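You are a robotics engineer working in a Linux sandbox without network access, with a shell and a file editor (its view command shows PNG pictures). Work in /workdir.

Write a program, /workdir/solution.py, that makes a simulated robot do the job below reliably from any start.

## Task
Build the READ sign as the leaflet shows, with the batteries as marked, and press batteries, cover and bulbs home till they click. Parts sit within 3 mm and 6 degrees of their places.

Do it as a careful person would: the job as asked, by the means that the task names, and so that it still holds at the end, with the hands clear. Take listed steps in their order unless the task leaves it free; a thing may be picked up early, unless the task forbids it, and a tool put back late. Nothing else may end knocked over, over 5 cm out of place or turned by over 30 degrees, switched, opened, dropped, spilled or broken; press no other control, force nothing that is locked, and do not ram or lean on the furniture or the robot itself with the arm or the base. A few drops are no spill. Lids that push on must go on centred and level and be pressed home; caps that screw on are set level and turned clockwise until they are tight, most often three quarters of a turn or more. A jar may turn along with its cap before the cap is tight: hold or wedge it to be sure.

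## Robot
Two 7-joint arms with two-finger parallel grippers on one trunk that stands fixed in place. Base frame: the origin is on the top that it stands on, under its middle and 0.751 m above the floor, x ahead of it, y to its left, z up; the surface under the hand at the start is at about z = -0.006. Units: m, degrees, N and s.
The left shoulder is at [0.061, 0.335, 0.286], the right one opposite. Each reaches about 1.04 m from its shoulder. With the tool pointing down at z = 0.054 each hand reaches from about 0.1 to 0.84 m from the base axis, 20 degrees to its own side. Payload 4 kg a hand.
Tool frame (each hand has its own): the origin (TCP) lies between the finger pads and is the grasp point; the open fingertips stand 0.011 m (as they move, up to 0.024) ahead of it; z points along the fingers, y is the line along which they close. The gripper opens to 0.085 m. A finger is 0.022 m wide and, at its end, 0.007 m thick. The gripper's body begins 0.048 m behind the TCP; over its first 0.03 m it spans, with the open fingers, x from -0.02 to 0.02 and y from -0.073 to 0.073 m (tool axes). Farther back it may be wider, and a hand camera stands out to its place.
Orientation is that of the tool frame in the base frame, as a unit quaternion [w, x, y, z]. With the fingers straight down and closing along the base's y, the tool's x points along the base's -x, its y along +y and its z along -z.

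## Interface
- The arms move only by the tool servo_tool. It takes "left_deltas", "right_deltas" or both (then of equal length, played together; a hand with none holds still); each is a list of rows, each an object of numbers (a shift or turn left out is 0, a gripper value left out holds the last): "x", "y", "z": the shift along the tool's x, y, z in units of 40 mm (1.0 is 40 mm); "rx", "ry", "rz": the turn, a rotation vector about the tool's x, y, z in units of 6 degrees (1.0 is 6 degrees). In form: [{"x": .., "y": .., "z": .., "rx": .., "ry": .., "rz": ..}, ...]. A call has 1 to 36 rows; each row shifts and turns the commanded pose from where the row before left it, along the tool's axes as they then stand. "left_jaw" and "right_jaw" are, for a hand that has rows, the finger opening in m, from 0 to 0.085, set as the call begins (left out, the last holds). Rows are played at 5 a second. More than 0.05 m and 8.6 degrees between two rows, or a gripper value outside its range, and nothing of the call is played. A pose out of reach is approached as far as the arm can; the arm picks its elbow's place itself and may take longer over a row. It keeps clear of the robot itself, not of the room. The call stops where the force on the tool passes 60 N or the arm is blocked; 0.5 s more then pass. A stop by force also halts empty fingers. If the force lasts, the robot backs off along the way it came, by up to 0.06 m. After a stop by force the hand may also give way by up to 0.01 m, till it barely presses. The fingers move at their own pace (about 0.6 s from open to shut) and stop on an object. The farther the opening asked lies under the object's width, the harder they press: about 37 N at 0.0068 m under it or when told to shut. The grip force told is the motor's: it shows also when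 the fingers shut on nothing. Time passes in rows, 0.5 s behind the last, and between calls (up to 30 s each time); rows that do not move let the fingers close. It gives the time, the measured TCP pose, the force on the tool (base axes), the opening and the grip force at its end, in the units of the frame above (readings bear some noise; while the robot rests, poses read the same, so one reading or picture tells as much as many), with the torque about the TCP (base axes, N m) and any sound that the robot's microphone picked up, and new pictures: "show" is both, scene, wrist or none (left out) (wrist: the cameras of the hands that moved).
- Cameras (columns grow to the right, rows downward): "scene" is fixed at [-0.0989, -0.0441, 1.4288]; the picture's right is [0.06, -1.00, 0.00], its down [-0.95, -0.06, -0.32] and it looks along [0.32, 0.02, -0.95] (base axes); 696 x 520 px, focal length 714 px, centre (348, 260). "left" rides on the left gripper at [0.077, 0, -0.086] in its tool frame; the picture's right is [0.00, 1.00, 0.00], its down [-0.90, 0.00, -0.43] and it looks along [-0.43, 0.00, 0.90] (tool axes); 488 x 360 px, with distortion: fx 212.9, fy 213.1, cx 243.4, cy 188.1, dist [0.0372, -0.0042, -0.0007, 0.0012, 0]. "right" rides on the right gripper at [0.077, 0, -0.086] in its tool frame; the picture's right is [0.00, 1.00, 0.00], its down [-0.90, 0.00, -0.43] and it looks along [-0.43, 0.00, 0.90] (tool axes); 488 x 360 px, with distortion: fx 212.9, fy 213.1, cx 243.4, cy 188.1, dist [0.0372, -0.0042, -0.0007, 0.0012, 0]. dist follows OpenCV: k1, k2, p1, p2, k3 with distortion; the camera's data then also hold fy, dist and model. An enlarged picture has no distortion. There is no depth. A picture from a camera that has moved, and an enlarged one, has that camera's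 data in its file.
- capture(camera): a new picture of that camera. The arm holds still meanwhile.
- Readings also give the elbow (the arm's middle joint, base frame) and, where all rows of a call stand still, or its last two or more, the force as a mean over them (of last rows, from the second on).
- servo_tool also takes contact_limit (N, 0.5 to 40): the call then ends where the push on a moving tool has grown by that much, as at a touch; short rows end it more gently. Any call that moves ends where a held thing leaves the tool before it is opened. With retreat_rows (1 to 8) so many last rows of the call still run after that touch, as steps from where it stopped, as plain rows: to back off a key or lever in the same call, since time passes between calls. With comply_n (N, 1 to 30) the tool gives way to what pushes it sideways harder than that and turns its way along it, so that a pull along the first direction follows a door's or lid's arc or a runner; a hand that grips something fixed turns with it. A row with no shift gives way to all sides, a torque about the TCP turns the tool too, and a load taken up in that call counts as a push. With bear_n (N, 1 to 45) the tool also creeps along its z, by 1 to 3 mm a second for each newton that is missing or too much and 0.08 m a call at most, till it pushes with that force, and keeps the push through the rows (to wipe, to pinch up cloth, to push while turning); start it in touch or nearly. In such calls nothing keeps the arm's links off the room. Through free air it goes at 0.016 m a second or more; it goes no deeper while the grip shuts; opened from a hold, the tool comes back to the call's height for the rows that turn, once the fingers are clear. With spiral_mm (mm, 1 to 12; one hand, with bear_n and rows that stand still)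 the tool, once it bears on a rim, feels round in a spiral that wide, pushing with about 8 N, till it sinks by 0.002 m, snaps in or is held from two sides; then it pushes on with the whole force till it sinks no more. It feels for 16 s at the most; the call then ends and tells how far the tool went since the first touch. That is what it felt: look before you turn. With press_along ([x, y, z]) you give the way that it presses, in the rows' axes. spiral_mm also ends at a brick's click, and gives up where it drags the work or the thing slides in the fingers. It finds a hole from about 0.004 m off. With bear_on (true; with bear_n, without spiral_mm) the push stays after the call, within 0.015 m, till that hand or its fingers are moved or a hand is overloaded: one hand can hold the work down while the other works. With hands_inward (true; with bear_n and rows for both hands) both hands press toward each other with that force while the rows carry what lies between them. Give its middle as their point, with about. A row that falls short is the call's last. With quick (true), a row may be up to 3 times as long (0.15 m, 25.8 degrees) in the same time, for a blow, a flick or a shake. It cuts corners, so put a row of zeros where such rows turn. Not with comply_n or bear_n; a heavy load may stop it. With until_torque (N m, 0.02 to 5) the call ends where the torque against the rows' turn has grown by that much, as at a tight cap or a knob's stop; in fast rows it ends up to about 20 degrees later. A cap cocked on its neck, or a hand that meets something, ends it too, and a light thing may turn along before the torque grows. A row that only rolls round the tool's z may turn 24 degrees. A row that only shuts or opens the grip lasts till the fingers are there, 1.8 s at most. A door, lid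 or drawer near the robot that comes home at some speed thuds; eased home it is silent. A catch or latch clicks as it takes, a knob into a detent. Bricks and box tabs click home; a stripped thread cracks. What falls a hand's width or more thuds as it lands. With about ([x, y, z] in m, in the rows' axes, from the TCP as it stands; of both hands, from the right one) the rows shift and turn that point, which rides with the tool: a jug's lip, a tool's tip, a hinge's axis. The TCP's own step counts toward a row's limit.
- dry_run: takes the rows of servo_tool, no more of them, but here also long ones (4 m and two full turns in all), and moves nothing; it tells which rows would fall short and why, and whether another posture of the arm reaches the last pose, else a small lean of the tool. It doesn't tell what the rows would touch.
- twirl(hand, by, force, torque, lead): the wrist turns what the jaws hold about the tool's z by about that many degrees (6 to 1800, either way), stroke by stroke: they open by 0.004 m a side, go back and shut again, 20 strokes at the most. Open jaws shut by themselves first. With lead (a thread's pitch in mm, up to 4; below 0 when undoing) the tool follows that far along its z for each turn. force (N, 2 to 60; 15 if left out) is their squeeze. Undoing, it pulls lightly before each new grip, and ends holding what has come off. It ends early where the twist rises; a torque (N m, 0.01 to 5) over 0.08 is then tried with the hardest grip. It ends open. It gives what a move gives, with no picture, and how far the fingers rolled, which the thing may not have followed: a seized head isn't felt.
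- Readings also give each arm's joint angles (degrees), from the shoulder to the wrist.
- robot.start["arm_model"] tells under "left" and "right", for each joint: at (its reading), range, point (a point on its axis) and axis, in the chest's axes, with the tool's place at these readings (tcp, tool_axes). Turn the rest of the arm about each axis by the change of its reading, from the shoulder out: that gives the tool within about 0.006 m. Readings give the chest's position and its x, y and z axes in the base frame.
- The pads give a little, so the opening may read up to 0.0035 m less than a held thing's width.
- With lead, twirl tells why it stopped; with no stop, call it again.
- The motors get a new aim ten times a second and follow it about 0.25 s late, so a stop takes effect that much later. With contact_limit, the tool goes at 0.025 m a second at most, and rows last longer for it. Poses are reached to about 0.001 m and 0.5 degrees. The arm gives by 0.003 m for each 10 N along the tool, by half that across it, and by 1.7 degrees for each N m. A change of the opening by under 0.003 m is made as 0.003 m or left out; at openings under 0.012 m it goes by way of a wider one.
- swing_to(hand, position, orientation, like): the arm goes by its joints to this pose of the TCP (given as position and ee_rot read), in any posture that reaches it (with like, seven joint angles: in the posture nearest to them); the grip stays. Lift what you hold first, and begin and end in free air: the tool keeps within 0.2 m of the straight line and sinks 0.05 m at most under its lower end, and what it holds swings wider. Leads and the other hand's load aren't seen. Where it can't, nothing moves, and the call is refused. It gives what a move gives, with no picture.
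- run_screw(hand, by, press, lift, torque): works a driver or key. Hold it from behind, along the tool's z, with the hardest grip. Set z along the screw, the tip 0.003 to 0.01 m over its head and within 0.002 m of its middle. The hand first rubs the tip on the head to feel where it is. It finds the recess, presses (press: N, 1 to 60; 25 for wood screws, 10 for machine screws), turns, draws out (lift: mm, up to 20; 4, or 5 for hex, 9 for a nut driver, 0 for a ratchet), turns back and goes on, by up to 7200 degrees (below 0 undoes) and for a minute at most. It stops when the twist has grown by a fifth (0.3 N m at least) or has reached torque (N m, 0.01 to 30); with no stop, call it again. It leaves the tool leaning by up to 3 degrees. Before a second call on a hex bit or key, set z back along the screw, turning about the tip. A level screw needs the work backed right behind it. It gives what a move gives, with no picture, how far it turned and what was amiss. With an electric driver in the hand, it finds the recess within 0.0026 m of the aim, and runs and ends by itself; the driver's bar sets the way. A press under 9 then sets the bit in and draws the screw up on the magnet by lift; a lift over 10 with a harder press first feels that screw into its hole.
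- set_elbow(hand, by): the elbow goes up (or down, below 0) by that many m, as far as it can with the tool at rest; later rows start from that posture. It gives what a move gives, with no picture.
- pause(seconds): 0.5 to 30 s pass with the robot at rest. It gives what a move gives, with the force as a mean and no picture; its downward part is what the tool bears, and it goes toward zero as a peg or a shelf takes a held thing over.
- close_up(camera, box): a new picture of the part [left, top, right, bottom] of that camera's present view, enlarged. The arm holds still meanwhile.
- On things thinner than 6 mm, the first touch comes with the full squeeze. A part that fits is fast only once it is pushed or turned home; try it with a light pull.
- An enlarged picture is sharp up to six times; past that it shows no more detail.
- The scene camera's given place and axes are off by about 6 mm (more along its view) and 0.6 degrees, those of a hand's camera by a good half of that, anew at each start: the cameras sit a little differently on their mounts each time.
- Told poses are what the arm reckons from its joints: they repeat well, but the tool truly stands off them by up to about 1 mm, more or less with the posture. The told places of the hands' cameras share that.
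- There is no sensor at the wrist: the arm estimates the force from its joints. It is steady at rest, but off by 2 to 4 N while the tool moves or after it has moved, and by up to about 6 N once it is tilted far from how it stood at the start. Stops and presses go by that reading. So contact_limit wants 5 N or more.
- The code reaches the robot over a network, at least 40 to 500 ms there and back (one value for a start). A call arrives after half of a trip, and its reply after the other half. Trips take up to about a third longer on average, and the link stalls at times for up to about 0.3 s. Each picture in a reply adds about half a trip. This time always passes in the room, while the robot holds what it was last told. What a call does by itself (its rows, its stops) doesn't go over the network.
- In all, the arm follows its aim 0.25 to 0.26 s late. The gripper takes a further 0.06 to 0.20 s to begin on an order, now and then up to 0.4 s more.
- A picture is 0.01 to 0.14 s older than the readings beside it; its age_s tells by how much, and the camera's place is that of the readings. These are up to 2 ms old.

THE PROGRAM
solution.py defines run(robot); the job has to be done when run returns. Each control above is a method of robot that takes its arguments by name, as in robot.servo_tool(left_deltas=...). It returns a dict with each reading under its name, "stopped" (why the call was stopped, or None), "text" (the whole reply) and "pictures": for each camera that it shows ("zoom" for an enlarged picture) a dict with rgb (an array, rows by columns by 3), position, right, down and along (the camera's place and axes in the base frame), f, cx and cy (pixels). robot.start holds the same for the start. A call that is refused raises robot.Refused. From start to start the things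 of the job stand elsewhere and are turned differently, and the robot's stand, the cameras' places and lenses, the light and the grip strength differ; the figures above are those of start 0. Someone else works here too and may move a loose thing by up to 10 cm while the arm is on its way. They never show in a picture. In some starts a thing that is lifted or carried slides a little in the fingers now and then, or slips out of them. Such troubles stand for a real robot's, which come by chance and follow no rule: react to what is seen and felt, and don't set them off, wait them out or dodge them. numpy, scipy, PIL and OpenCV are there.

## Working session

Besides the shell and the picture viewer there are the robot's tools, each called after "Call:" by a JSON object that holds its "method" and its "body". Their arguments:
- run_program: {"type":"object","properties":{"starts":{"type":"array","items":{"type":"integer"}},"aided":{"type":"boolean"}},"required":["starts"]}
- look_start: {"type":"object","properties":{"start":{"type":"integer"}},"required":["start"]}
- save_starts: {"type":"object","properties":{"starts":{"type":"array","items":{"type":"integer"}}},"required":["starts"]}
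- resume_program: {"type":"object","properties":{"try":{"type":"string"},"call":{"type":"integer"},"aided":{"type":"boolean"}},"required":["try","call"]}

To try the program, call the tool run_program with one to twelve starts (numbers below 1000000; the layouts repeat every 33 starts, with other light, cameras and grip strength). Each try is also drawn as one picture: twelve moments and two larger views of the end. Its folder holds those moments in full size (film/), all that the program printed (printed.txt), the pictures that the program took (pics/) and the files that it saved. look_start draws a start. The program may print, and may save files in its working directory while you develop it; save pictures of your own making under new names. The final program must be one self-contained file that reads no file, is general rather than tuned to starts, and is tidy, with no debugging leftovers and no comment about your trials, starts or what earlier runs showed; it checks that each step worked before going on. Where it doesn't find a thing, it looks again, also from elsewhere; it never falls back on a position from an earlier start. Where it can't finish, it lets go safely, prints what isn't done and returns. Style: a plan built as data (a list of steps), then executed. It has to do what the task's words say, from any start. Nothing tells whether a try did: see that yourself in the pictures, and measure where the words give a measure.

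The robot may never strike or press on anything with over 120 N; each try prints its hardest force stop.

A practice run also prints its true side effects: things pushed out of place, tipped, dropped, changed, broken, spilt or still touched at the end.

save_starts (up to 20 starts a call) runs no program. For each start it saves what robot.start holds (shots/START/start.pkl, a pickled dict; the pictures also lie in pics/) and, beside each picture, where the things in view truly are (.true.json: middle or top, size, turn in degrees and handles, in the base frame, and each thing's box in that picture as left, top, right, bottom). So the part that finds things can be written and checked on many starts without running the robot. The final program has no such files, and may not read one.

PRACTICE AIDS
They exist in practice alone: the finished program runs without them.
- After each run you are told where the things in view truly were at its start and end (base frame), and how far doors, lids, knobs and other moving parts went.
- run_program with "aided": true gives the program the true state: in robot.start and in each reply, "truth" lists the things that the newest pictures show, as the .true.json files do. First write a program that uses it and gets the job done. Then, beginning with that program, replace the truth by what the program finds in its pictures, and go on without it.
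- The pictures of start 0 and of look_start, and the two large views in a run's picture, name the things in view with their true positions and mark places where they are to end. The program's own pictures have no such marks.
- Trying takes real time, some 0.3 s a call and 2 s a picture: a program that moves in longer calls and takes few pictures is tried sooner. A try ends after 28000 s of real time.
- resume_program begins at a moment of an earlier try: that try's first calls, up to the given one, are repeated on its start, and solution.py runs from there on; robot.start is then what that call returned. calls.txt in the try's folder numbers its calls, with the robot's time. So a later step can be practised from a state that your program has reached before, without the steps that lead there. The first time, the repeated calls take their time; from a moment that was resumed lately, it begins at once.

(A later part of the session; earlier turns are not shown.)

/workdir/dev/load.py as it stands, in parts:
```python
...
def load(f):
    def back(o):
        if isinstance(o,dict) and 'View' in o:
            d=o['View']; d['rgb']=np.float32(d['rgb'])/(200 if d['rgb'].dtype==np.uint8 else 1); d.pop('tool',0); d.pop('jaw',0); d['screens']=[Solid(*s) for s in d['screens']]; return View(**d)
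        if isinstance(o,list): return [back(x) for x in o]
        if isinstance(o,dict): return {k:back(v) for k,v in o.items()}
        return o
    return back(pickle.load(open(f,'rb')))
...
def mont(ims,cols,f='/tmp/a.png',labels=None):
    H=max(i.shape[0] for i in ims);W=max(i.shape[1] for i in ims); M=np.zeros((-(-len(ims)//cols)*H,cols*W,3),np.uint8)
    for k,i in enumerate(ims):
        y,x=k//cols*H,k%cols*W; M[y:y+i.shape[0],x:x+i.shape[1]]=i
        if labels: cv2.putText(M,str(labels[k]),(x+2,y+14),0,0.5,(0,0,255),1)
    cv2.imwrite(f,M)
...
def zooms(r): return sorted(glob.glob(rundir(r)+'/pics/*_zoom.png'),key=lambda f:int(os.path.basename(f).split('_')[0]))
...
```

View /tmp/a.png

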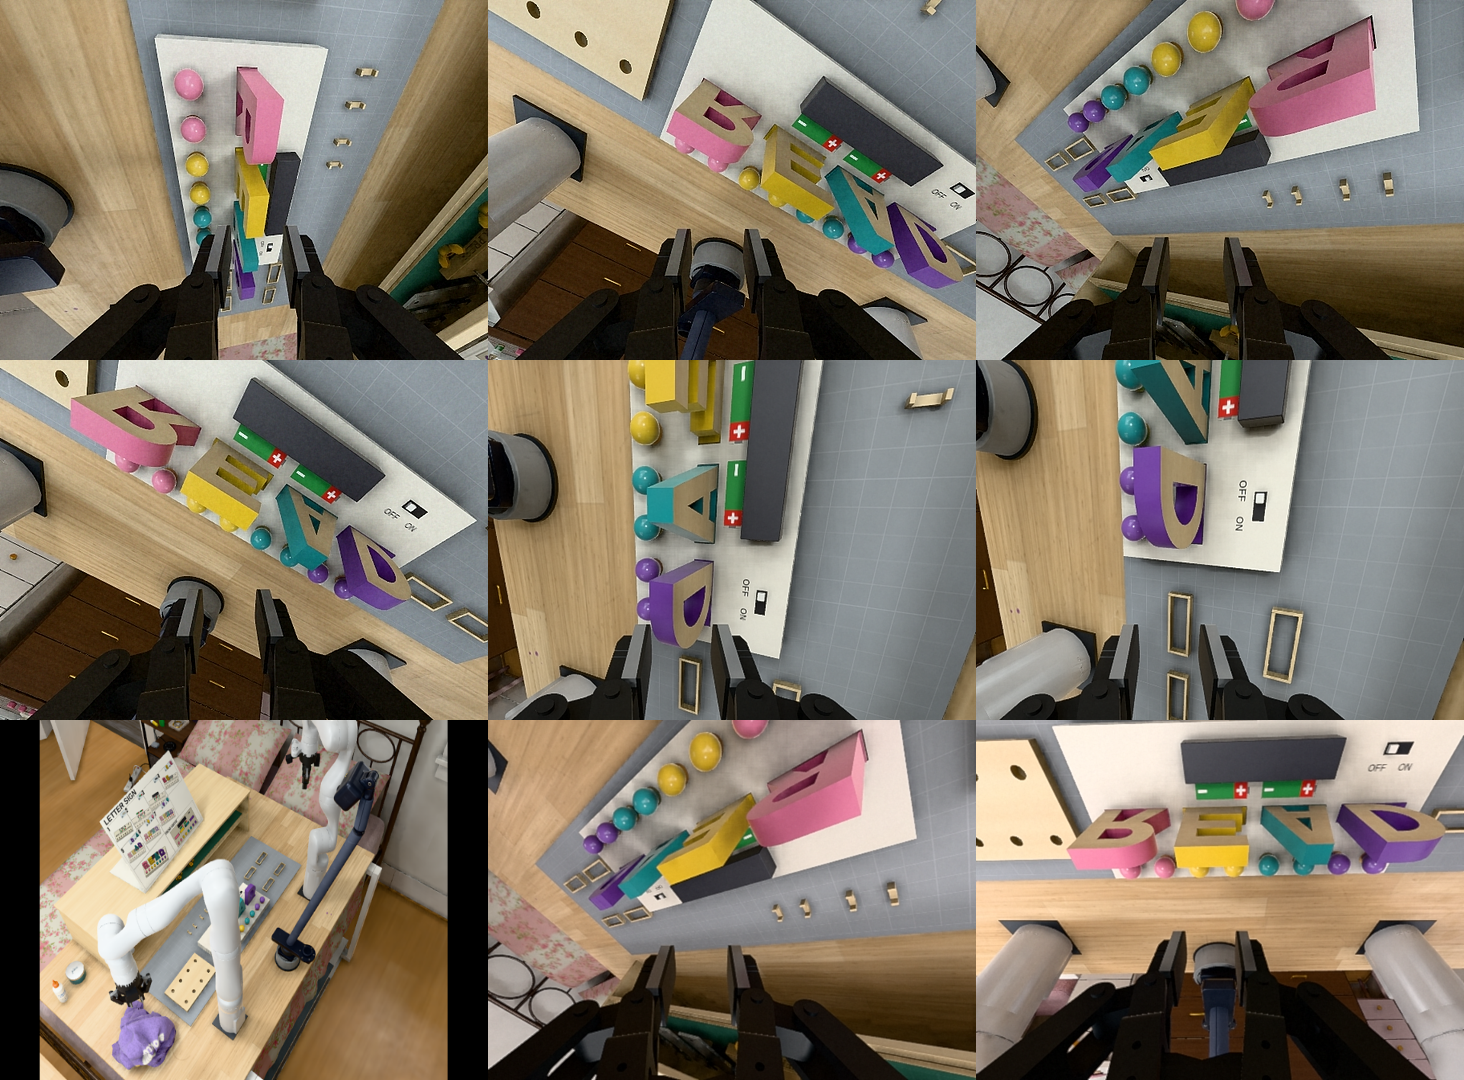

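Call:
{"method": "run_program", "body": {"starts": [147], "aided": true}}

```text
start 147: the program ran to its end; ended at 2194 s after 914 calls; force stops 0; side effects: none; picture: runs/038_start147/film.png
truly, at the start (base frame, m): teal letter middle [0.405, -0.269, 0.054], turned -88.0 degrees; yellow letter middle [0.408, -0.369, 0.054], turned -88.0 degrees; purple letter middle [0.3, -0.272, 0.054], turned -88.0 degrees; pink letter middle [0.303, -0.372, 0.054], turned -88.0 degrees; rechargeable battery middle [0.431, -0.046, 0.014], turned -152.0 degrees; rechargeable battery middle [0.504, 0.088, 0.014], turned -123.0 degrees; battery cover middle [0.522, -0.086, 0.017], turned 108.0 degrees; pink bulb middle [0.342, 0.301, 0.029], turned -88.0 degrees; pink bulb middle [0.164, 0.096, 0.01], turned 142.0 degrees; yellow bulb middle [0.195, 0.375, 0.012], turned -141.0 degrees; yellow bulb middle [0.233, 0.237, 0.017], turned 43.0 degrees; teal bulb middle [0.458, 0.233, 0.017], turned 98.0 degrees; teal bulb middle [0.417, 0.335, 0.017], turned -169.0 degrees; purple bulb middle [0.397, 0.399, 0.016], turned 152.0 degrees; purple bulb middle [0.398, 0.253, 0.017], turned 61.0 degrees; poppy card middle [0.682, 0.16, 0.146], turned 2.0 degrees
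truly, at the end (base frame, m): teal letter middle [0.313, -0.067, 0.07], turned -88.0 degrees; yellow letter middle [0.311, 0.014, 0.07], turned -88.0 degrees; purple letter middle [0.316, -0.146, 0.07], turned -88.0 degrees; pink letter middle [0.308, 0.094, 0.07], turned -88.0 degrees; rechargeable battery middle [0.361, 0.007, 0.042], turned -88.0 degrees; rechargeable battery middle [0.363, -0.057, 0.042], turned -88.0 degrees; battery cover middle [0.362, -0.025, 0.045], turned 92.0 degrees; pink bulb middle [0.257, 0.072, 0.042], turned -171.0 degrees; pink bulb middle [0.256, 0.111, 0.042], turned -134.0 degrees; yellow bulb middle [0.259, -0.008, 0.042], turned -163.0 degrees; yellow bulb middle [0.258, 0.032, 0.042], turned -178.0 degrees; teal bulb middle [0.261, -0.048, 0.042], turned -177.0 degrees; teal bulb middle [0.262, -0.088, 0.042], turned -179.0 degrees; purple bulb middle [0.265, -0.168, 0.042], turned 160.0 degrees; purple bulb middle [0.263, -0.128, 0.042], turned 122.0 degrees; purple t-shirt middle [0.307, 0.537, 0.043], its own corners (two of the hem, then the upper outer ends) [[0.318, 0.444, 0.003], [0.287, 0.547, 0.001], [0.438, 0.461, 0.011], [0.249, 0.467, 0.001]], the middle of its top edge [0.335, 0.648, 0.004], 12% lying open
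The sign is built.
real 2889 s, cpu 271 s, 1 setbacks | #209 cover: no clear way for the left arm
```

```bash
cd /workdir; dev/lg 147 | awk '/work_on seat2/{p=1} /work_on seat3/{exit} p' | cut -c1-150; sed -n '195,293p' runs/037_start147/calls.txt | awk '{printf "%s:%s:%s ", $1,$2,substr($4,1,2)}'; ls runs/037_start147/pics | grep png | tail -45 | tr '\n' ' '
```

```text
work_on seat2
 inspect <cover [520.6 -84.5 14.7] z[115 15]>
 #187 swing r t427 [357.1 -67.8 114.8] [ 32 36 2 98 -16 62 -22] off0 w19.8 
 #188 swing r t430 [461.5 -72.3 137.4] [53 40 1 91 35 64 -8] off1 w19.8 
 #191 swing r t435 [407.2 -84.7 137.6] [ 24 30 1 102 -21 54 2] off1 w19.8 
 #192 swing r t440 [462.8 -95.8 138.1] [ 15 23 0 128 -88 21 2] off0 w19.8 
 #195 swing r t446 [ 463.9 -116.1 204.3] [ 27 20 0 101 0 49 2] off0 w19.8 
 track_sign S23 . -> True 0s sign [ 0.7 -0.7 0. ] 0.08
 measure S24 <cover [522.4 -86.3 16.7] z[14 2]> . -> True 10s
 review S25 . -> None 0s
 move S26 <cover [522.4 -86.3 16.7] z[14 2]> . . -> <left lean 60/63 w29+19 tip[-0. 35.4 2.5] c22.9> 1s
 pick <left lean 60/63 w29+19 tip[-0. 35.4 2.5] c22.9>
 #198 swing r t463 [ 270.3 -560. 299.9] [-40 1 7 106 0 71 78] off7 w19.8 
 #199 servo l t464 [269.7 559.6 299.9] F[0.3, -1.6, -1.0] w48.3 {'left_jaw': 0.0478} 
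 #200 swing l t470 [379.8 145.7 128.9] [ -3 48 21 138 -84 80 161] off2 w48.3 
 #201 swing l t473 [489.3 7.4 72.8] [ 28 55 22 128 -124 76 154] off0 w48.3 
 review S27 . -> None 0s
 #204 servo l t477 [505.9 -32.5 47.6] F[0.0, 1.2, -0.2] w48.3 
 #205 servo l t479 [506.2 -32.5 33.7] F[0.9, -1.3, -0.9] w48.3 
 #206 servo l t480 [507.1 -32.2 35.3] F[1.1, -1.0, 0.2] w28.9 {'left_jaw': 0.0} 
 #207 servo l t482 [505.5 -32.5 48.4] F[1.2, -1.0, -3.3] w28.9 
 #208 servo l t485 [488.5 7.9 72.7] F[0.4, -2.1, -4.5] w28.9 
 insert <left lean 60/63 w29+19 tip[-0. 35.4 2.5] c22.9>
 goal_for S28 <left lean 60/63 w29+19 tip[-0. 35.4 2.5] c22.9> . . 0.0024 -> . 0s
 #209 swing l t489 [ 373.2 -140.5 219.2] [ 42 38 20 110 -91 71 132] off3 w28.9 
 REFUSED swing_to left it found no way there; nothing moved
 REFUSED swing_to left it found no way there; nothing moved
 REFUSED swing_to left it found no way there; nothing moved
 REFUSED swing_to left it found no way there; nothing moved
 REFUSED swing_to left it found no way there; nothing moved
 REFUSED swing_to left it found no way there; nothing moved
 REFUSED swing_to left it found no way there; nothing moved
 REFUSED swing_to left it found no way there; nothing moved
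 REFUSED swing_to left it found no way there; nothing moved
 REFUSED swing_to left it found no way there; nothing moved
 go failed S29
PRINT Setback with the cover: no clear way for the left arm
 #210 servo l t494 [ 373.1 -140.6 219.1] F[-0.1, -0.3, -3.1] w28.9 
goal_for S30 <left lean 60/63 w29+19 tip[-0. 35.4 2.5] c22.9> . . -> . 0s
lay_down <left lean 60/26 w29+19 tip[-0. 35.4 2.5] c22.9>
 #211 swing l t501 [ 367.9 -119.8 215.9] [ 55 54 6 41 -8 106 72] off1 w28.9 
 #212 swing l t504 [ 438.7 -113.1 167.1] [60 54 0 50 22 89 54] off0 w28.9 
 lower <left lean 60/26 w29+19 tip[-0. 35.4 2.5] c22.9>
 #213 servo l t510 [ 438.1 -114.3 129.6] F[0.3, 0.0, 2.4] w28.9 TOUCH
 #214 servo l t512 [ 438.1 -114.4 129.6] F[0.2, 0.1, 2.3] w28.9 
 lower -> 0.0017 0s
 let_go <left lean 60/26 w29+19 tip[-0. 35.4 2.5] c22.9>
 #215 servo l t513 [ 438.1 -114.4 129.6] F[0.1, 0.0, 2.0] w33.4 {'left_jaw': 0.034} 
 #216 servo l t514 [ 438.1 -114.4 129.6] F[0.1, 0.0, 2.1] w33.4 {'comply_n': 20} 
 #217 servo l t517 [ 427.3 -134.1 174.7] F[1.4, -0.7, -1.4] w33.4 
work_on seat2
 inspect <cover [ 444. -102.8 72.7] z[ 89 -118]>
 #218 swing l t520 [418.9 214.1 272.3] [22 18 -2 91 8 80 48] off1 w33.4 
 #219 swing l t524 [270.1 560. 300.1] [-41 1 7 106 0 72 78] off6 w33.4 
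 #220 swing r t528 [ 421.2 -101.1 228.1] [ 27 27 -38 102 49 73 36] off0 w19.8 
 #223 swing r t534 [ 394.9 -111.1 219.1] [ 10 14 -7 113 -26 49 -10] off2 w19.8 
 #224 swing r t537 [ 386.2 -114. 215.5] [ 12 4 -4 134 -57 24 -32] off4 w19.8 
 #227 swing r t541 [ 423.9 -127. 226.1] [ 16 25 0 92 -17 73 -12] off0 w19.8 
 track_sign S31 . -> True 0s sign [0. 0.6 0. ] -0.05
 measure S32 <cover [446.2 -99.6 71. ] z[ 89 -119]> . -> True 10s
 review S33 . -> None 0s
 move S34 <cover [446.2 -99.6 71. ] z[ 89 -119]> . . -> <right lean 40/49 w29+12 tip[-0. -6.1 -0.5] c11.1> 1s
 pick <right lean 40/49 w29+12 tip[-0. -6.1 -0.5] c11.1>
 #230 servo r t555 [ 423.7 -126.9 226.3] F[0.5, 1.6, -0.9] w41.4 {'right_jaw': 0.041} 
 #231 swing r t558 [ 393.7 -205.5 196.2] [ 0 12 13 132 -59 48 -10] off1 w41.4 
 #232 swing r t561 [ 423.6 -140.7 136.1] [ 3 23 0 138 -98 33 -29] off0 w41.4 
 review S35 . -> None 0s
 #235 servo r t565 [ 438.7 -113.3 98.2] F[0.7, 0.8, 0.0] w41.4 
 #236 servo r t567 [ 438.9 -113. 83.6] F[0.2, 0.5, 0.3] w41.4 
 #237 servo r t568 [ 438.9 -113.1 83.8] F[0.1, 0.6, 0.1] w28.5 {'right_jaw': 0.0} 
 #238 servo r t570 [ 438.9 -113.3 98.9] F[1.4, 1.1, -1.2] w28.5 
 #239 servo r t573 [ 423.2 -140.5 136. ] F[1.0, 1.4, -1.5] w28.5 
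 insert <right lean 40/49 w29+12 tip[-0. -6.1 -0.5] c11.1>
 goal_for S36 <right lean 40/49 w29+12 tip[-0. -6.1 -0.5] c11.1> . . 0.0024 -> . 0s
 #240 swing r t580 [377.2 -44.9 144.2] [ 47 51 17 69 -13 96 -112] off0 w28.5 
 #241 swing r t582 [361.9 -12.8 99.4] [ 71 63 21 64 9 96 -144] off1 w28.5 
 #242 servo r t585 [361.5 -12.9 79. ] F[-1.0, 0.7, 2.9] w28.5 
 #243 swing l t601 [154.7 306.4 342.9] [ 20 -13 -36 119 14 99 101] off0 w33.4 
 #244 swing l t604 [ 12.6 193.9 317.7] [ 77 0 -78 119 22 94 94] off0 w33.4 
 #245 swing l t607 [148.8 51.7 236.1] [ 72 19 -65 140 64 79 111] off0 w33.4 
 #248 swing l t628 [148.9 51.9 236.2] [ 72 19 -65 140 64 79 111] off0 w33.4 
 #251 swing l t638 [ 18.3 199.4 349.5] [ 51 1 -50 106 -1 104 98] off0 w33.4 
 #252 swing l t641 [155.1 306.3 343.1] [ 16 -14 -38 119 14 98 103] off2 w33.4 
 #253 swing l t645 [270. 560.3 299.5] [-40 1 7 106 0 71 78] off7 w33.4 
 fit_held S37 cover <fit [35 40 41]/[41 70 71]> in tool [-0.7 0.2 0.6] [-0.4 1.6 -0. ] sign 1.00 [-0.1 -0.1] -0.11 1s
 goal_for S38 <right lean 40/48 w29+12 tip[ 0.2 -5.9 0.5] c11.1> . . 0.0024 -> . 0s
 #256 servo r t648 [361.3 -13.2 80.7] F[-0.7, 1.1, 2.1] w28.5 
 lower <right lean 40/48 w29+12 tip[ 0.2 -5.9 0.5] c11.1>
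 #257 servo r t652 [361.9 -13.1 61.1] F[-1.6, -0.3, 4.9] w28.5 TOUCH
 #258 servo r t653 [361.9 -13.2 61.6] F[-1.7, -0.6, 5.3] w28.5 
 lower -> 0.0007 0s
 #259 servo r t655 [362.2 -12.8 60.3] F[-2.3, -0.6, 13.6] w28.5 {'bear_n': 14} 
 #260 servo r t657 [362.2 -12.7 59.8] F[-3.2, 0.1, 23.4] w28.5 {'bear_n': 24} 
 #261 servo r t659 [361.7 -12.5 59. ] F[-4.1, -0.8, 32.0] w28.5 {'bear_n': 33} {'heard': 'snap'}
 let_go <right lean 40/48 w29+12 tip[ 0.2 -5.9 0.5] c11.1>
 #262 servo r t661 [361.7 -12.5 58.9] F[-1.7, -0.1, 4.4] w34.6 {'right_jaw': 0.034} 
 #263 servo r t662 [361.7 -12.5 59.3] F[-1.8, -0.5, 4.3] w34.6 {'comply_n': 20} 
 #264 servo r t664 [361.3 -12.8 99.1] F[-1.4, 0.3, 3.4] w34.6 
195:474.4:sw 196:474.7:cl 197:475.1:cl 198:478.8:sw 199:479.1:cl 200:479.6:cl 201:494.1:sw 202:495.4:se 203:502.9:sw 204:508.0:sw 205:508.3:cl 206:508.8:cl 207:511.8:se 208:513.6:se 209:515.2:se 210:516.6:se 211:519.4:se 212:524.2:sw 213:526.7:sw 214:533.2:sw 215:535.4:se 216:540.1:sw 217:543.4:sw 218:543.7:cl 219:544.2:cl 220:549.5:sw 221:551.6:sw 222:551.9:cl 223:552.4:cl 224:558.3:sw 225:558.6:cl 226:559.1:cl 227:561.5:se 228:563.9:se 229:565.1:se 230:566.5:se 231:571.0:sw 232:574.3:sw 233:574.6:cl 234:575.1:cl 235:580.4:sw 236:582.5:sw 237:582.9:cl 238:583.3:cl 239:589.2:sw 240:589.6:cl 241:590.1:cl 242:592.4:se 243:594.5:se 244:595.7:se 245:613.1:se 246:614.6:se 247:619.1:sw 248:622.4:sw 249:622.7:cl 250:623.2:cl 251:628.4:sw 252:630.5:sw 253:630.8:cl 254:631.3:cl 255:637.1:sw 256:637.5:cl 257:638.0:cl 258:640.4:se 259:642.4:se 260:643.6:se 261:661.0:se 262:662.8:se 263:664.0:se 264:674.0:se 265:684.1:se 266:695.0:se 267:706.4:se 268:719.1:se 269:731.8:se 270:744.7:se 271:757.0:se 272:768.8:se 273:780.2:se 274:791.5:se 275:802.8:se 276:813.3:se 277:824.8:se 278:837.7:se 279:838.9:se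 280:840.3:se 281:841.3:se 282:843.8:se 283:849.6:sw 149_zoom.png 151_zoom.png 152_zoom.png 160_zoom.png 161_zoom.png 171_zoom.png 172_zoom.png 176_zoom.png 177_zoom.png 180_zoom.png 181_zoom.png 192_zoom.png 193_zoom.png 197_zoom.png 198_zoom.png 200_zoom.png 201_zoom.png 207_zoom.png 208_zoom.png 237_zoom.png 238_zoom.png 241_zoom.png 242_zoom.png 244_zoom.png 245_zoom.png 251_zoom.png 252_zoom.png 265_zoom.png 266_zoom.png 269_zoom.png 270_zoom.png 272_zoom.png 273_zoom.png 281_zoom.png 282_zoom.png 285_zoom.png 286_zoom.png 288_zoom.png 289_zoom.png 298_zoom.png 299_zoom.png 303_zoom.png 304_zoom.png 306_zoom.png 307_zoom.png 
```

```bash
cd /workdir; cat > /tmp/v.py <<'E'
exec(open('dev/load.py').read())
z=zooms('037_start147'); idx=(-28,-26,-24,-20,-18,-16,-14,-6,-4,-2,-5,-3)
mont([cv2.imread(z[i]) for i in idx],4,labels=[os.path.basename(z[i]) for i in idx])
E
python3 /tmp/v.py; sed -n '/^COVER/,/^$/p' src/46_parts.py; cat src/45_kit.py
```

```text
# ---------------------------------------------------------------- the kit and its workbench
# All in the sign's frame: origin on the mat under the middle of the sign's base,
# x toward its back, y toward the first letter.

DECK = 0.028  # height of the base's top
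TABLE = -0.007
MAT_LOW, MAT_HIGH = np.array([-0.095, -0.43]), np.array([0.205, 0.43])
SOCKETS = [np.array([-0.052, y, DECK]) for y in np.linspace(0.14, -0.14, 8)]
SLOTS = [np.array([0, y, DECK]) for y in np.linspace(0.12, -0.12, 4)]
CRADLES = [np.array([0.05, y, DECK]) for y in (0.032, -0.032)]
LABELS = [np.array([0.024, y, DECK + 0.0004]) for y in (0.033, -0.031)]
SLOT_HALF, LABEL_HALF = np.array([0.0094, 0.0324, 0]), np.array([0.0073, 0.0248, 0])
DECK_MARKS = ([Piece(circle(0.0091) + socket, "dark") for socket in SOCKETS]
              + [Piece.box(slot - SLOT_HALF, slot + SLOT_HALF, "dark") for slot in SLOTS]
              + [Piece.box(label - LABEL_HALF, label + LABEL_HALF, "dark") for label in LABELS])
DECK_CORNERS = combinations([-0.075, 0.075], [-0.17, 0.17], [DECK + 0.002]).T
DECK_WHITE = np.array([1, 1, 0.965])
WHITE_SPOTS = np.vstack([combinations([-0.068, -0.028], np.linspace(-0.15, 0.15, 16), [DECK]).T, *SLOTS])

SIGN_COLOURS = ([Piece(circle(0.009) + socket, "yellow") for socket in SOCKETS]
                + [Piece.box(label - LABEL_HALF, label + LABEL_HALF, "green") for label in LABELS])
BASE = Solid.box([-0.075, -0.17, -0.01], [0.075, 0.17, DECK])
CRADLE_WALLS = [Solid.box([0.0398, low, 0.02], [0.0602, high, 0.039])
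                for low, high in ((-0.0605, -0.047), (-0.017, 0.017), (0.047, 0.0605))]
SWITCH = Solid.box([0.043, -0.137, 0.02], [0.065, -0.101, 0.039])
SIGN_SOLIDS = [BASE, *CRADLE_WALLS, SWITCH]

FLOORS = [Solid.box([-0.6, -1, -0.1], [0.8, 1, TABLE]), Solid.box([*MAT_LOW, -0.05], [*MAT_HIGH, 0])]
BULB_RACK = Solid.box([-0.055, 0.206, -0.01], [0.065, 0.4, 0.012])
BATTERY_RESTS = [Solid.box([0.128, y - 0.003, -0.01], [0.15, y + 0.003, 0.011]) for y in (0.027, 0.063, 0.112, 0.148)]
LETTER_STANDS = [Solid.box([x - 0.013, y - 0.036, -0.01], [x + 0.013, y + 0.036, 0.008])
                 for x in (-0.02, 0.085) for y in (-0.245, -0.345)]
SHELF = [Solid.box([0.235, -0.468, 0.107], [0.6, 0.468, 0.215]),
         Solid.box([0.231, -0.468, -0.01], [0.6, -0.442, 0.2]), Solid.box([0.231, 0.442, -0.01], [0.6, 0.468, 0.2]),
         Solid.box([0, -0.35, 0], [0.2, 0.35, 0.32]).within(pose([0.24, 0, 0.21], turn(Y, 25)))]
SHIRT = Solid.box([-0.074, 0.48, -0.1], [0.105, 0.7, 0.092], 0.055)
SLEEVE = Solid.box([0.06, 0.48, -0.05], [0.155, 0.585, 0.03], 0.02)
FURNITURE = [*FLOORS, BULB_RACK, *BATTERY_RESTS, *LETTER_STANDS, *SHELF, SHIRT, SLEEVE]
WORK_AREA = Solid.box([-0.36, -0.75, -0.01], [0.36, 0.7, 0.11])
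```

View /tmp/a.png

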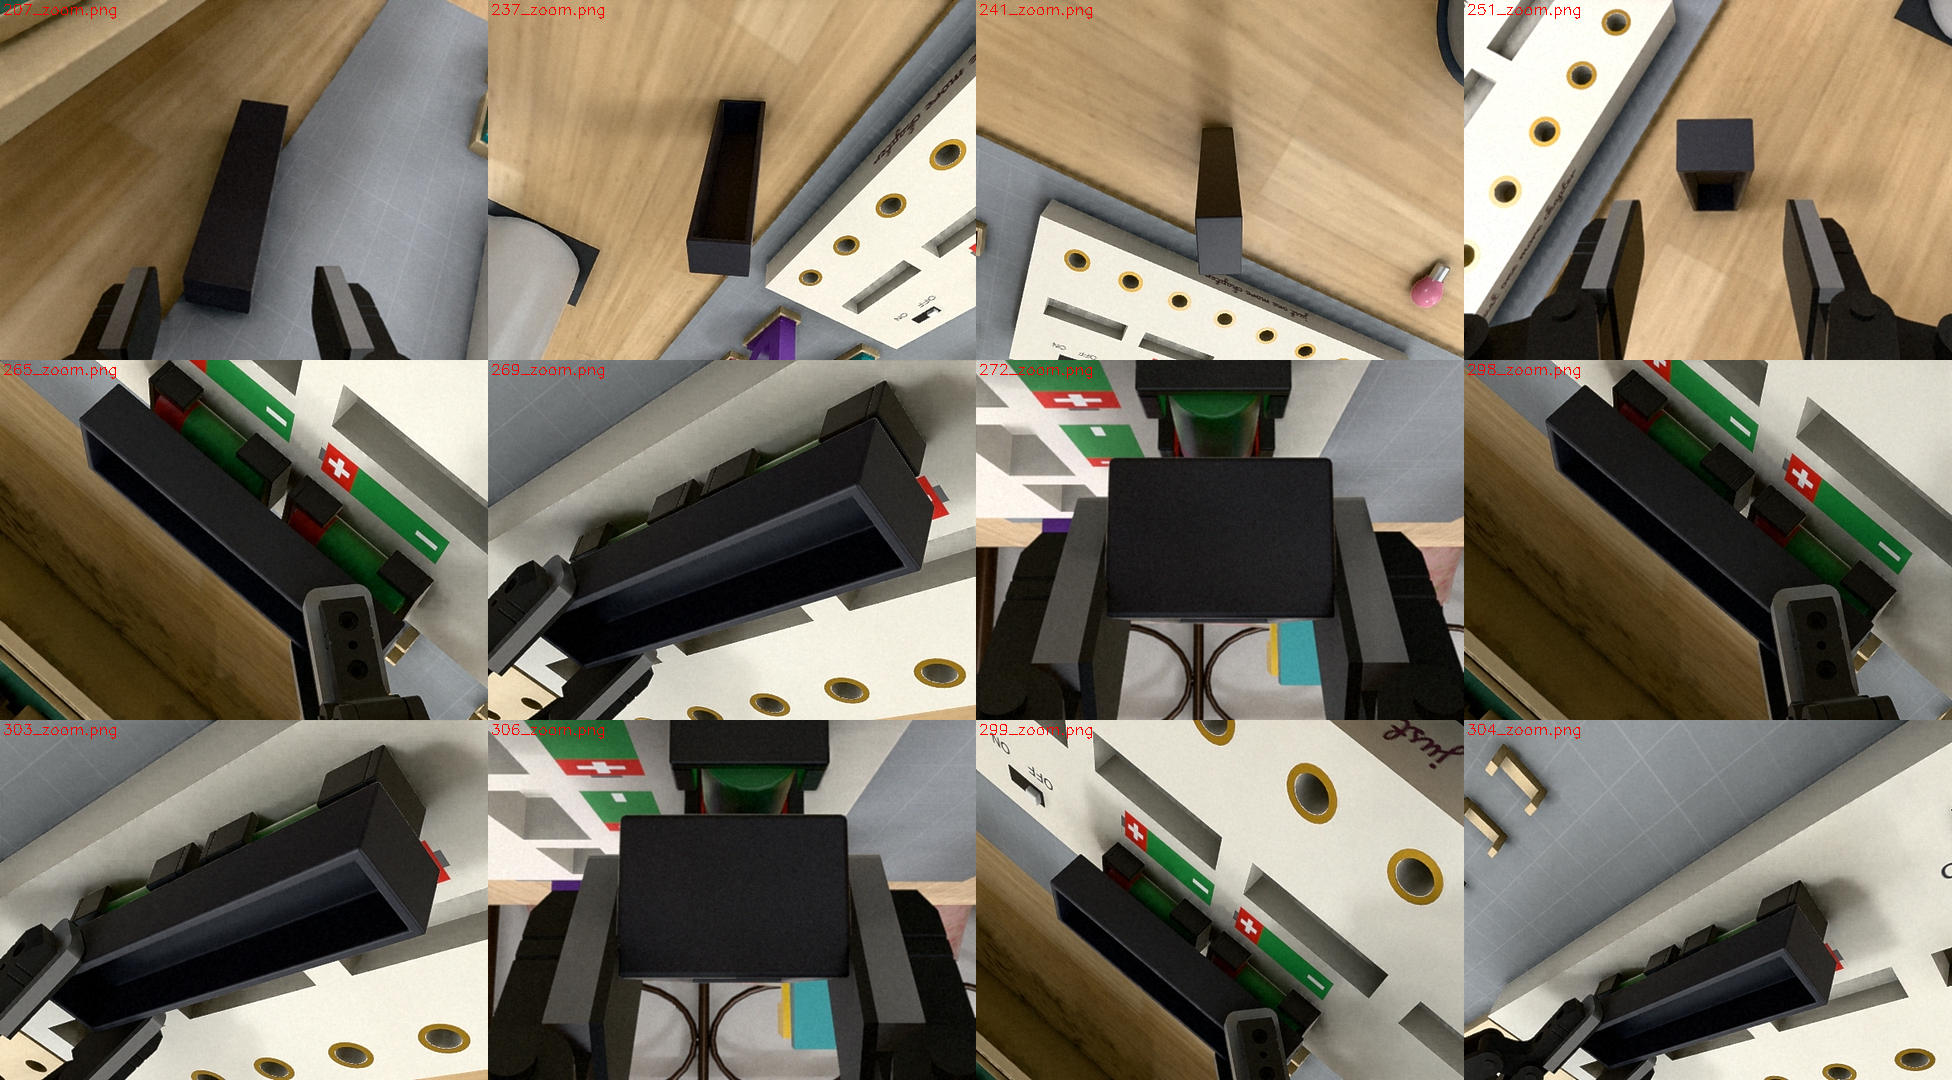

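```bash
cd /workdir; sed -n 1,139p src/46_parts.py | grep -v '^$' | awk '/^def letter_kind/{skip=1} /^LETTERS/{skip=1} {print}' | sed -n 1,100p; sed -n '/^class Part/,$p' src/70_bench.py | grep -v '^$'
```

```text
# ---------------------------------------------------------------- the parts
@dataclass
class Pinch:
    """A place where a part can be held between the pads, in the part's frame."""
    centre: np.ndarray
    across: np.ndarray
    width: float
    cost: float = 0.0
@dataclass(eq=False)
class Kind:
    """A kind of part."""
    name: str
    pieces: list  # what it looks like
    solids: list  # what room it takes
    pinches: list
    spins: np.ndarray  # turns about its z that change nothing
    rests: list  # its axes in the ways it can lie, each with how unhandy that way is
    entry: float  # how deep it goes into its seat
    engaged: float  # this near to home, the seat guides it
    askew: float  # by this much it may seem turned in its seat
    clicks: bool
    def __post_init__(self):
        self.colours = list(dict.fromkeys(piece.colour for piece in self.pieces if piece.colour))
        self.points = np.vstack([piece.points for piece in self.pieces])
        self.radius = norm(self.points).max()
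        self.is_round = len(self.spins) > 2
        balls = balls_in(self.points.min(0), self.points.max(0), 0.005)
        self.balls = balls[clearances(balls, self.solids) < -0.004]
    def nearest_alike(self, frame, near):
        """Of the poses that look like this one, the one turned least from another."""
        if self.is_round:
            return pose(place_of(frame), shortest_turn(near[:3, 2], frame[:3, 2]) @ axes_of(near))
        return min(frame @ pose(axes=turn(Z, self.spins)), key=lambda alike: gap(alike, near)[1])
ALL_ROUND = np.arange(0, 360, 15.0)
def battery_kind():
    """Origin in its middle, z toward the plus pole."""
    return Kind("battery",
                [Piece.turned([(6.9, 23.55), (6.9, 10.8)], "red"), Piece.turned([(6.9, 10.8), (6.9, -24.95)], "green")],
                [Cylinder.box([-0.007, -0.007, -0.025], [0.007, 0.007, 0.025])],
                [Pinch(ORIGIN, Z, 0.05, 1.0)] + [Pinch(spot, Z, 0.05, 7.0) for spot in circle(0.004, 8)]
                + [Pinch(z * Z, turn(Z, spin) @ Y, 0.014, 60 * abs(z))
                   for z in (0, -0.016, 0.016) for spin in ALL_ROUND[:12]],
                ALL_ROUND, [(turn(Y, 90), 0)], entry=0.011, engaged=0.0082, askew=8, clicks=True)
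def cover_kind():
    """Origin in its middle, y along it, open toward -z."""
    half = np.array([0.0145, 0.0645, 0.01])
    inside = half - [0.003, 0.003, 0]
    def crease(size, a, b, faces):
        return Crease(size * (a + b - np.cross(a, b)), size * (a + b + np.cross(a, b)), faces)
    creases = ([crease(half, a, b, (a, b)) for a, b in itertools.combinations([X, Y, Z, -X, -Y, -Z], 2) if a @ b == 0]
               + [crease(inside, -Z, side, (-Z,)) for side in (X, Y, -X, -Y)])
    return Kind("cover", [replace(Piece.box(-half, half, "dark"), creases=creases)], [Solid.box(-half, half)],
                [Pinch(y * Y, across, 2 * half @ across, cost + 30 * abs(y))
                 for y in (0, -0.022, 0.022, -0.045, 0.045) for across, cost in ((X, 0), (Z, 1))],
                np.array([0, 180]), [(np.eye(3), 0), (turn(X, 90), 14), (turn(Y, 90), 28), (turn(Y, 180), 28)],
                entry=0.011, engaged=0.006, askew=7, clicks=True)
def bulb_kind(colour):
    """Origin in the middle of the globe, z away from the stem."""
    def over_the_stem(across):
        beyond_globe = 0.026 * across[2] + 0.007 * norm(across[:2]) - 0.012
        return Pinch(-across * beyond_globe / 2, across, 0.024 + beyond_globe, 12.0)
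    return Kind(f"{colour} bulb",
                [Piece.turned([(0, 12.1), (3.5, 11.8), (8, 9.5), (11.2, 5), (12, 0), (11.2, -5), (8, -10)], colour),
                 Piece.turned([(8, -10), (7.5, -13)], colour),
                 Piece.turned([(5.9, -13), (5.9, -24.5), (4.3, -26)], None)],
                [Solid(pose(), ORIGIN, 0.012), Cylinder.box([-0.007, -0.007, -0.026], [0.007, 0.007, 0])],
                [Pinch(ORIGIN, turn(Z, spin) @ turn(X, skew) @ Y, 0.024, (skew / 40) ** 2)
                 for skew in (0, -13, 13, -26, 26) for spin in ALL_ROUND[:12]]
                + [over_the_stem(turn(Y, 15) @ turn(X, skew) @ Z) for skew in range(-52, 53, 13)],
                ALL_ROUND, [(turn(Y, 75), 0), (np.eye(3), np.inf)],
                entry=0.012, engaged=0.007, askew=45, clicks=True)
def bar(left, right, bottom, top):
    return [(left, bottom), (right, bottom), (right, top), (left, top)]
def bowl(centre, outer, inner, count):
    """The right half of an oval ring, as so many convex strokes."""
    arcs = [(turn(Z, np.linspace(i, i + 1, 6) * 180 / count - 90) @ X)[:, :2] for i in range(count)]
    return [centre + np.vstack([arc * outer, arc[[0, -1]] * inner]) for arc in arcs]
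def letter_kind(letter, colour, strokes, widest=None):
    """Origin in its middle, x to the right, y up, z out of its face; the back is bare wood.
    Strokes are in mm from the middle of its foot; widest is a height where its flanks are parallel.
    """
    def in_frame(corners):
        return np.c_[np.array(corners) - [0, 47], np.zeros(len(corners))] / 1000
    face, top = 0.009 * Z, np.array([-0.001, 0.035, 0])
    flats = [in_frame(stroke) for stroke in [bar(-32, 32, 0, 14), *strokes]]
    body, foot, sole = np.vstack(flats[1:]), in_frame(bar(-32, 32, 1.2, 14)), in_frame([(-30.8, 0), (30.8, 0)])
    left, right = body[:, 0].min(), body[:, 0].max()
    spots = [top, *in_frame([(-22, 10), (22, 10)]), *(flat.mean(0) for flat in flats[1:])]
    pinches = [Pinch(spot, Z, 0.018, 30 * norm(spot - top)) for spot in spots] + [Pinch(-0.037 * Y, X, 0.064, 3)]
    if widest:
        pinches.append(Pinch(in_frame([(500 * (left + right), widest)])[0], X, right - left, 2))
    return Kind(f"letter {letter}",
                [Piece(np.vstack([foot + face, foot - face, sole + 0.87 * face, sole - 0.87 * face]), colour)]
                + [Piece(np.vstack([flat + face, flat - face]), colour) for flat in flats[1:]]
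                + [Piece(flat - face, None, back_only=True) for flat in flats[1:]],
                [Solid.box(flat.min(0) - face, flat.max(0) + face) for flat in (flats[0], body)],
                pinches, np.array([0]),
                [(turn(X, 90), 0), (np.eye(3), 14), (turn(X, 180), 14)]
                + [(turn(X, 90) @ turn(Z, roll), np.inf) for roll in (90, 180, 270)],
                entry=0.012, engaged=0.007, askew=5, clicks=False)
class Part:
    kind: Kind
    pose: np.ndarray = None  # None while it is carried or its place is unknown
    seat: Seat = None
    is_carried: bool = False
    last_place: np.ndarray = None  # where to look for it first while it is lost
    tried_grips: list = field(default_factory=list)
    alarms: int = 0  # how often it seemed from afar to be gone
    misses: int = 0  # how often a close look did not find it
    presses: int = 0  # how often it was pressed hard since it was last let go
    @property
    def is_lost(self):
        return self.pose is None and not self.is_carried
    @property
    def is_newly_lost(self):
        return self.is_lost and self.last_place is not None
    @property
    def is_loose(self):
        return self.pose is not None and self.seat is None
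    @property
    def is_fast(self):
        return self.seat is not None and self.kind.clicks
    def lose(self, place):
        self.pose, self.seat, self.is_carried, self.last_place = None, None, False, place
class Bench:
    """The furniture, the sign and the parts, as last seen."""
    POOR, FAIR, GOOD = 0.3, 0.5, 0.85
    def __init__(self, sign, stand):
        self.frame, self.sign, self.stand = sign, sign, stand
        self.parts = sorted((Part(seat.kind) for step in PLAN for seat in step), key=lambda part: -part.kind.radius)
    def home(self, seat):
        return self.sign @ seat.pose
    def height_in(self, seat, part):
        """How far a part has yet to go down in a seat; infinite if it is not in it."""
        home = self.home(seat)
        offset = place_of(part.pose) - place_of(home)
        is_in = (norm(offset[:2]) < 0.003 and -0.0025 < offset[2] < part.kind.engaged
                 and gap(part.kind.nearest_alike(part.pose, home), home)[1] < part.kind.askew)
        return offset[2] if is_in else np.inf
    def move_sign(self, sign):
        self.sign = sign
        for part in self.parts:
            if part.seat:
                part.pose = self.home(part.seat)
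    def placed(self, without=None):
        return [part for part in self.parts if part.pose is not None and part is not without]
    def solids(self, without=None):
        return ([solid.within(self.frame) for solid in FURNITURE] + [solid.within(self.sign) for solid in SIGN_SOLIDS]
                + self.part_solids(without))
    def part_solids(self, without=None):
        return [solid.within(part.pose) for part in self.placed(without) for solid in part.kind.solids]
    def loose_near(self, balls, distance, without):
        """The loose parts within a distance of these balls."""
        return [part for part in self.placed(without) if part.is_loose
                and clearance(balls, [solid.within(part.pose) for solid in part.kind.solids]) < distance]
    def is_free(self, points, without):
        """Whether the middle of a part can be at a point."""
        bulk = ([solid.within(self.frame) for solid in [*FLOORS, BULB_RACK, *SHELF, SHIRT]]
                + [BASE.within(self.sign)] + [solid.grown(-0.005) for solid in self.stand] + self.part_solids(without))
        return ((WORK_AREA.within(self.frame).distance(points) < 0)
                & np.all([solid.distance(points) > 0.002 for solid in bulk], 0))
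    def may_be_shirt(self, kind, frame):
        """Whether a fold of the shirt could pass for a part there."""
        shirt = [solid.within(self.frame) for solid in (SHIRT, SLEEVE)]
        return "purple" in kind.colours and clearance(moved_balls(frame, kind.balls), shirt) < 0.01
    def settled(self, kind, frame):
        """A measured pose, made level where it nearly is, and lifted out of the ground."""
        axes = axes_of(frame)
        upward = max(np.vstack([axes.T, -axes.T]), key=lambda axis: axis[2])
        if norm(upward - Z) * norm(np.cross(kind.points @ axes.T, unit(np.cross(upward, Z)))).max() < 0.002:
            axes = shortest_turn(upward, Z) @ axes
        if kind.is_round:
            axes = turn(Z, heading(axes[:, 2])) @ turn(Y, angle_between(axes[:, 2], Z))
        points = apply(inverse(self.frame) @ pose(place_of(frame), axes), kind.points)
        sunk = max(-floor.distance(points).min() for floor in FLOORS)
        return pose(place_of(frame) + np.clip(sunk, 0, 0.002) * Z, axes)
    def patches(self, part, views, centre):
        """Patches from up to three places, from the views that show most of the part's colours here."""
        screens, chosen = self.solids(part), {}
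        patches = {view: Patch(view, part.kind, centre, screens) for view in views if view.shows(view.project(centre))}
        for view in sorted(patches, key=lambda view: -patches[view].coloured.sum() * patches[view].share_seen ** 2):
            if all(gap(view.camera, other.camera)[0] > 0.03 for other in chosen):
                chosen[view] = patches[view]
        return list(chosen.values())[:3]
    def candidates(self, part, views, centre):
        """Poses of a part near a place, with their matches: as it last lay, as it can rest, or any other way."""
        kind, patches = part.kind, self.patches(part, views, centre)
        area = sum(patch.coloured.sum() for patch in patches)
        if len(patches) < 2 or area < 1500:
            return []
        found = search_poses(patches, centre, resting_orientations(kind))
        if part.pose is not None:
            found.append(climb(patches, part.pose, (0.1, 0.05, 0.025)))
        frame, score = max(found, key=lambda pair: pair[1])
        if score > 0.4 and (score < self.GOOD or kind.is_round):
            found += search_poses(patches, place_of(frame), all_orientations(kind))
        if kind in LETTERS.values() and area > 4000 and max(score for _, score in found) < 0.75:
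            found += self.poses_off_centre(part, views, patches)
        return distinct(kind, [(frame, score) for frame, score in found
                               if score > self.FAIR and self.is_free(place_of(frame), part)], 4, 15)
    def poses_off_centre(self, part, views, patches):
        """More poses with their matches, farther off: a letter on its face shows its colour mostly at the foot."""
        kind = part.kind
        places = patches[0].centre + kind.radius * combinations(*[np.linspace(-0.8, 0.8, 17)] * 3).T
        places = np.vstack([patches[0].centre, places[self.is_free(places, part)]])
        orientations = np.vstack([resting_orientations(kind), all_orientations(kind)])
        starts = distinct(kind, best_places(patches, places, orientations[orientations[:, 2, 2] < 0.2]), 8, 25)
        return [climb(self.patches(part, views, place_of(frame)) or patches, frame, (0.1, 0.05, 0.025))
                for frame, _ in starts]
    def cover_starts(self, frames):
        """Poses to try for the cover: its silhouette hardly tells which way up it is, and shadows widen it."""
        level = pose(np.r_[place_of(frames[0])[:2], self.frame[2, 3] + 0.01], turn(Z, heading(frames[0][:3, 1]) - 90))
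        return ([frame @ pose(axes=turn(Y, roll)) for frame in frames for roll in range(0, 360, 30)]
                + [level @ pose([x, y, 0], turn(Y, roll))
                   for x, y, roll in itertools.product(*[[-0.007, 0, 0.007]] * 2, range(0, 360, 90))])
    def measure(self, part, views):
        """Take a part's exact pose from close views of where it last was; tells whether they show it."""
        areas = [Patch(view, part.kind, place_of(part.pose), []).coloured.sum() for view in views]
        views = [view for view, area in zip(views, areas) if area >= 0.1 * sorted(areas)[-2]]
        found = self.candidates(part, views, place_of(part.pose))
        starts = [frame for frame, score in found if score > found[0][1] - 0.08] + [part.pose]
        if part.kind is COVER:
            starts = self.cover_starts([starts[0], part.pose])
        fits = [fit_part(views, part.kind, frame, self.solids(part)) for frame in starts]
        fits = [fit_part(views, part.kind, frame, self.solids(part))
                for frame, _ in distinct(part.kind, [(fit.pose, fit.support) for fit in fits], 3, 3)]
        patches = self.patches(part, views, place_of(part.pose))
        best = max(fits, default=None,
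                   key=lambda fit: fit.support + sum(patch.bare_wood(fit.pose) for patch in patches) / 40)
        is_glossy = part.kind in LETTERS.values()  # seen at a slant, its faces lose their colour
        if best is None or best.share < (0.38 if is_glossy else 0.55):
            return False
        part.pose = self.settled(part.kind, best.pose)
        return True
    def review(self, views):
        """Count those parts as lost that these views should show and don't."""
        for part in self.parts:
            if part.pose is not None and not part.is_fast and part.alarms < 3:
                centre = place_of(part.pose)
                near = [view for view in views if norm(place_of(view.camera) - centre) < view.focus / 650]
                patches = [patch for patch in self.patches(part, near, centre)
                           if min(patch.share_seen, patch.share_shown(part.pose)) > 0.6]
                if patches and match(patches, part.pose) < self.POOR:
                    part.lose(centre)
                    part.alarms += 1
    def discover(self, views):
        """Look for the lost parts in these views."""
        for part in self.parts:
            if not part.is_lost:
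                continue
            known = [(SIGN_COLOURS, self.sign)] + [(other.kind.pieces, other.pose) for other in self.placed()]
            tried, found, best = [], None, 0
            for crossing in crossings(views, part.kind, known):
                above = crossing + np.linspace(ORIGIN, 0.5 * part.kind.radius * Z, 4)
                centre = above[self.is_free(above, part).argmax()]
                if (best < self.GOOD and self.is_free(centre, part)
                        and all(norm(centre - other) > 0.4 * part.kind.radius for other in tried)):
                    tried.append(centre)
                    for frame, score in self.candidates(part, views, centre):
                        score -= 0.35 * self.may_be_shirt(part.kind, frame)
                        if score > best:
                            found, best = frame, score
            part.pose = found
    def track_sign(self, views):
        """Follow the sign's base, which is loose; tells whether these views show it about where it was."""
        from_base = inverse(np.array([view.camera for view in views]))
        change, hits, wanted = fit_outlines(
            [(view, DECK_MARKS, self.part_solids() + view.screens) for view in views],
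            lambda x: shifted(from_base @ slid(self.sign, x), x[3:].reshape(-1, 3)),
            np.array(SLIDE_SPREAD + CAMERA_SPREAD * len(views)), (0.006, 0.003, 0.0015, 0.001))
        if hits.sum() < max(0.6 * wanted.sum(), 60):
            return False
        self.move_sign(slid(self.sign, change))
        return True
```

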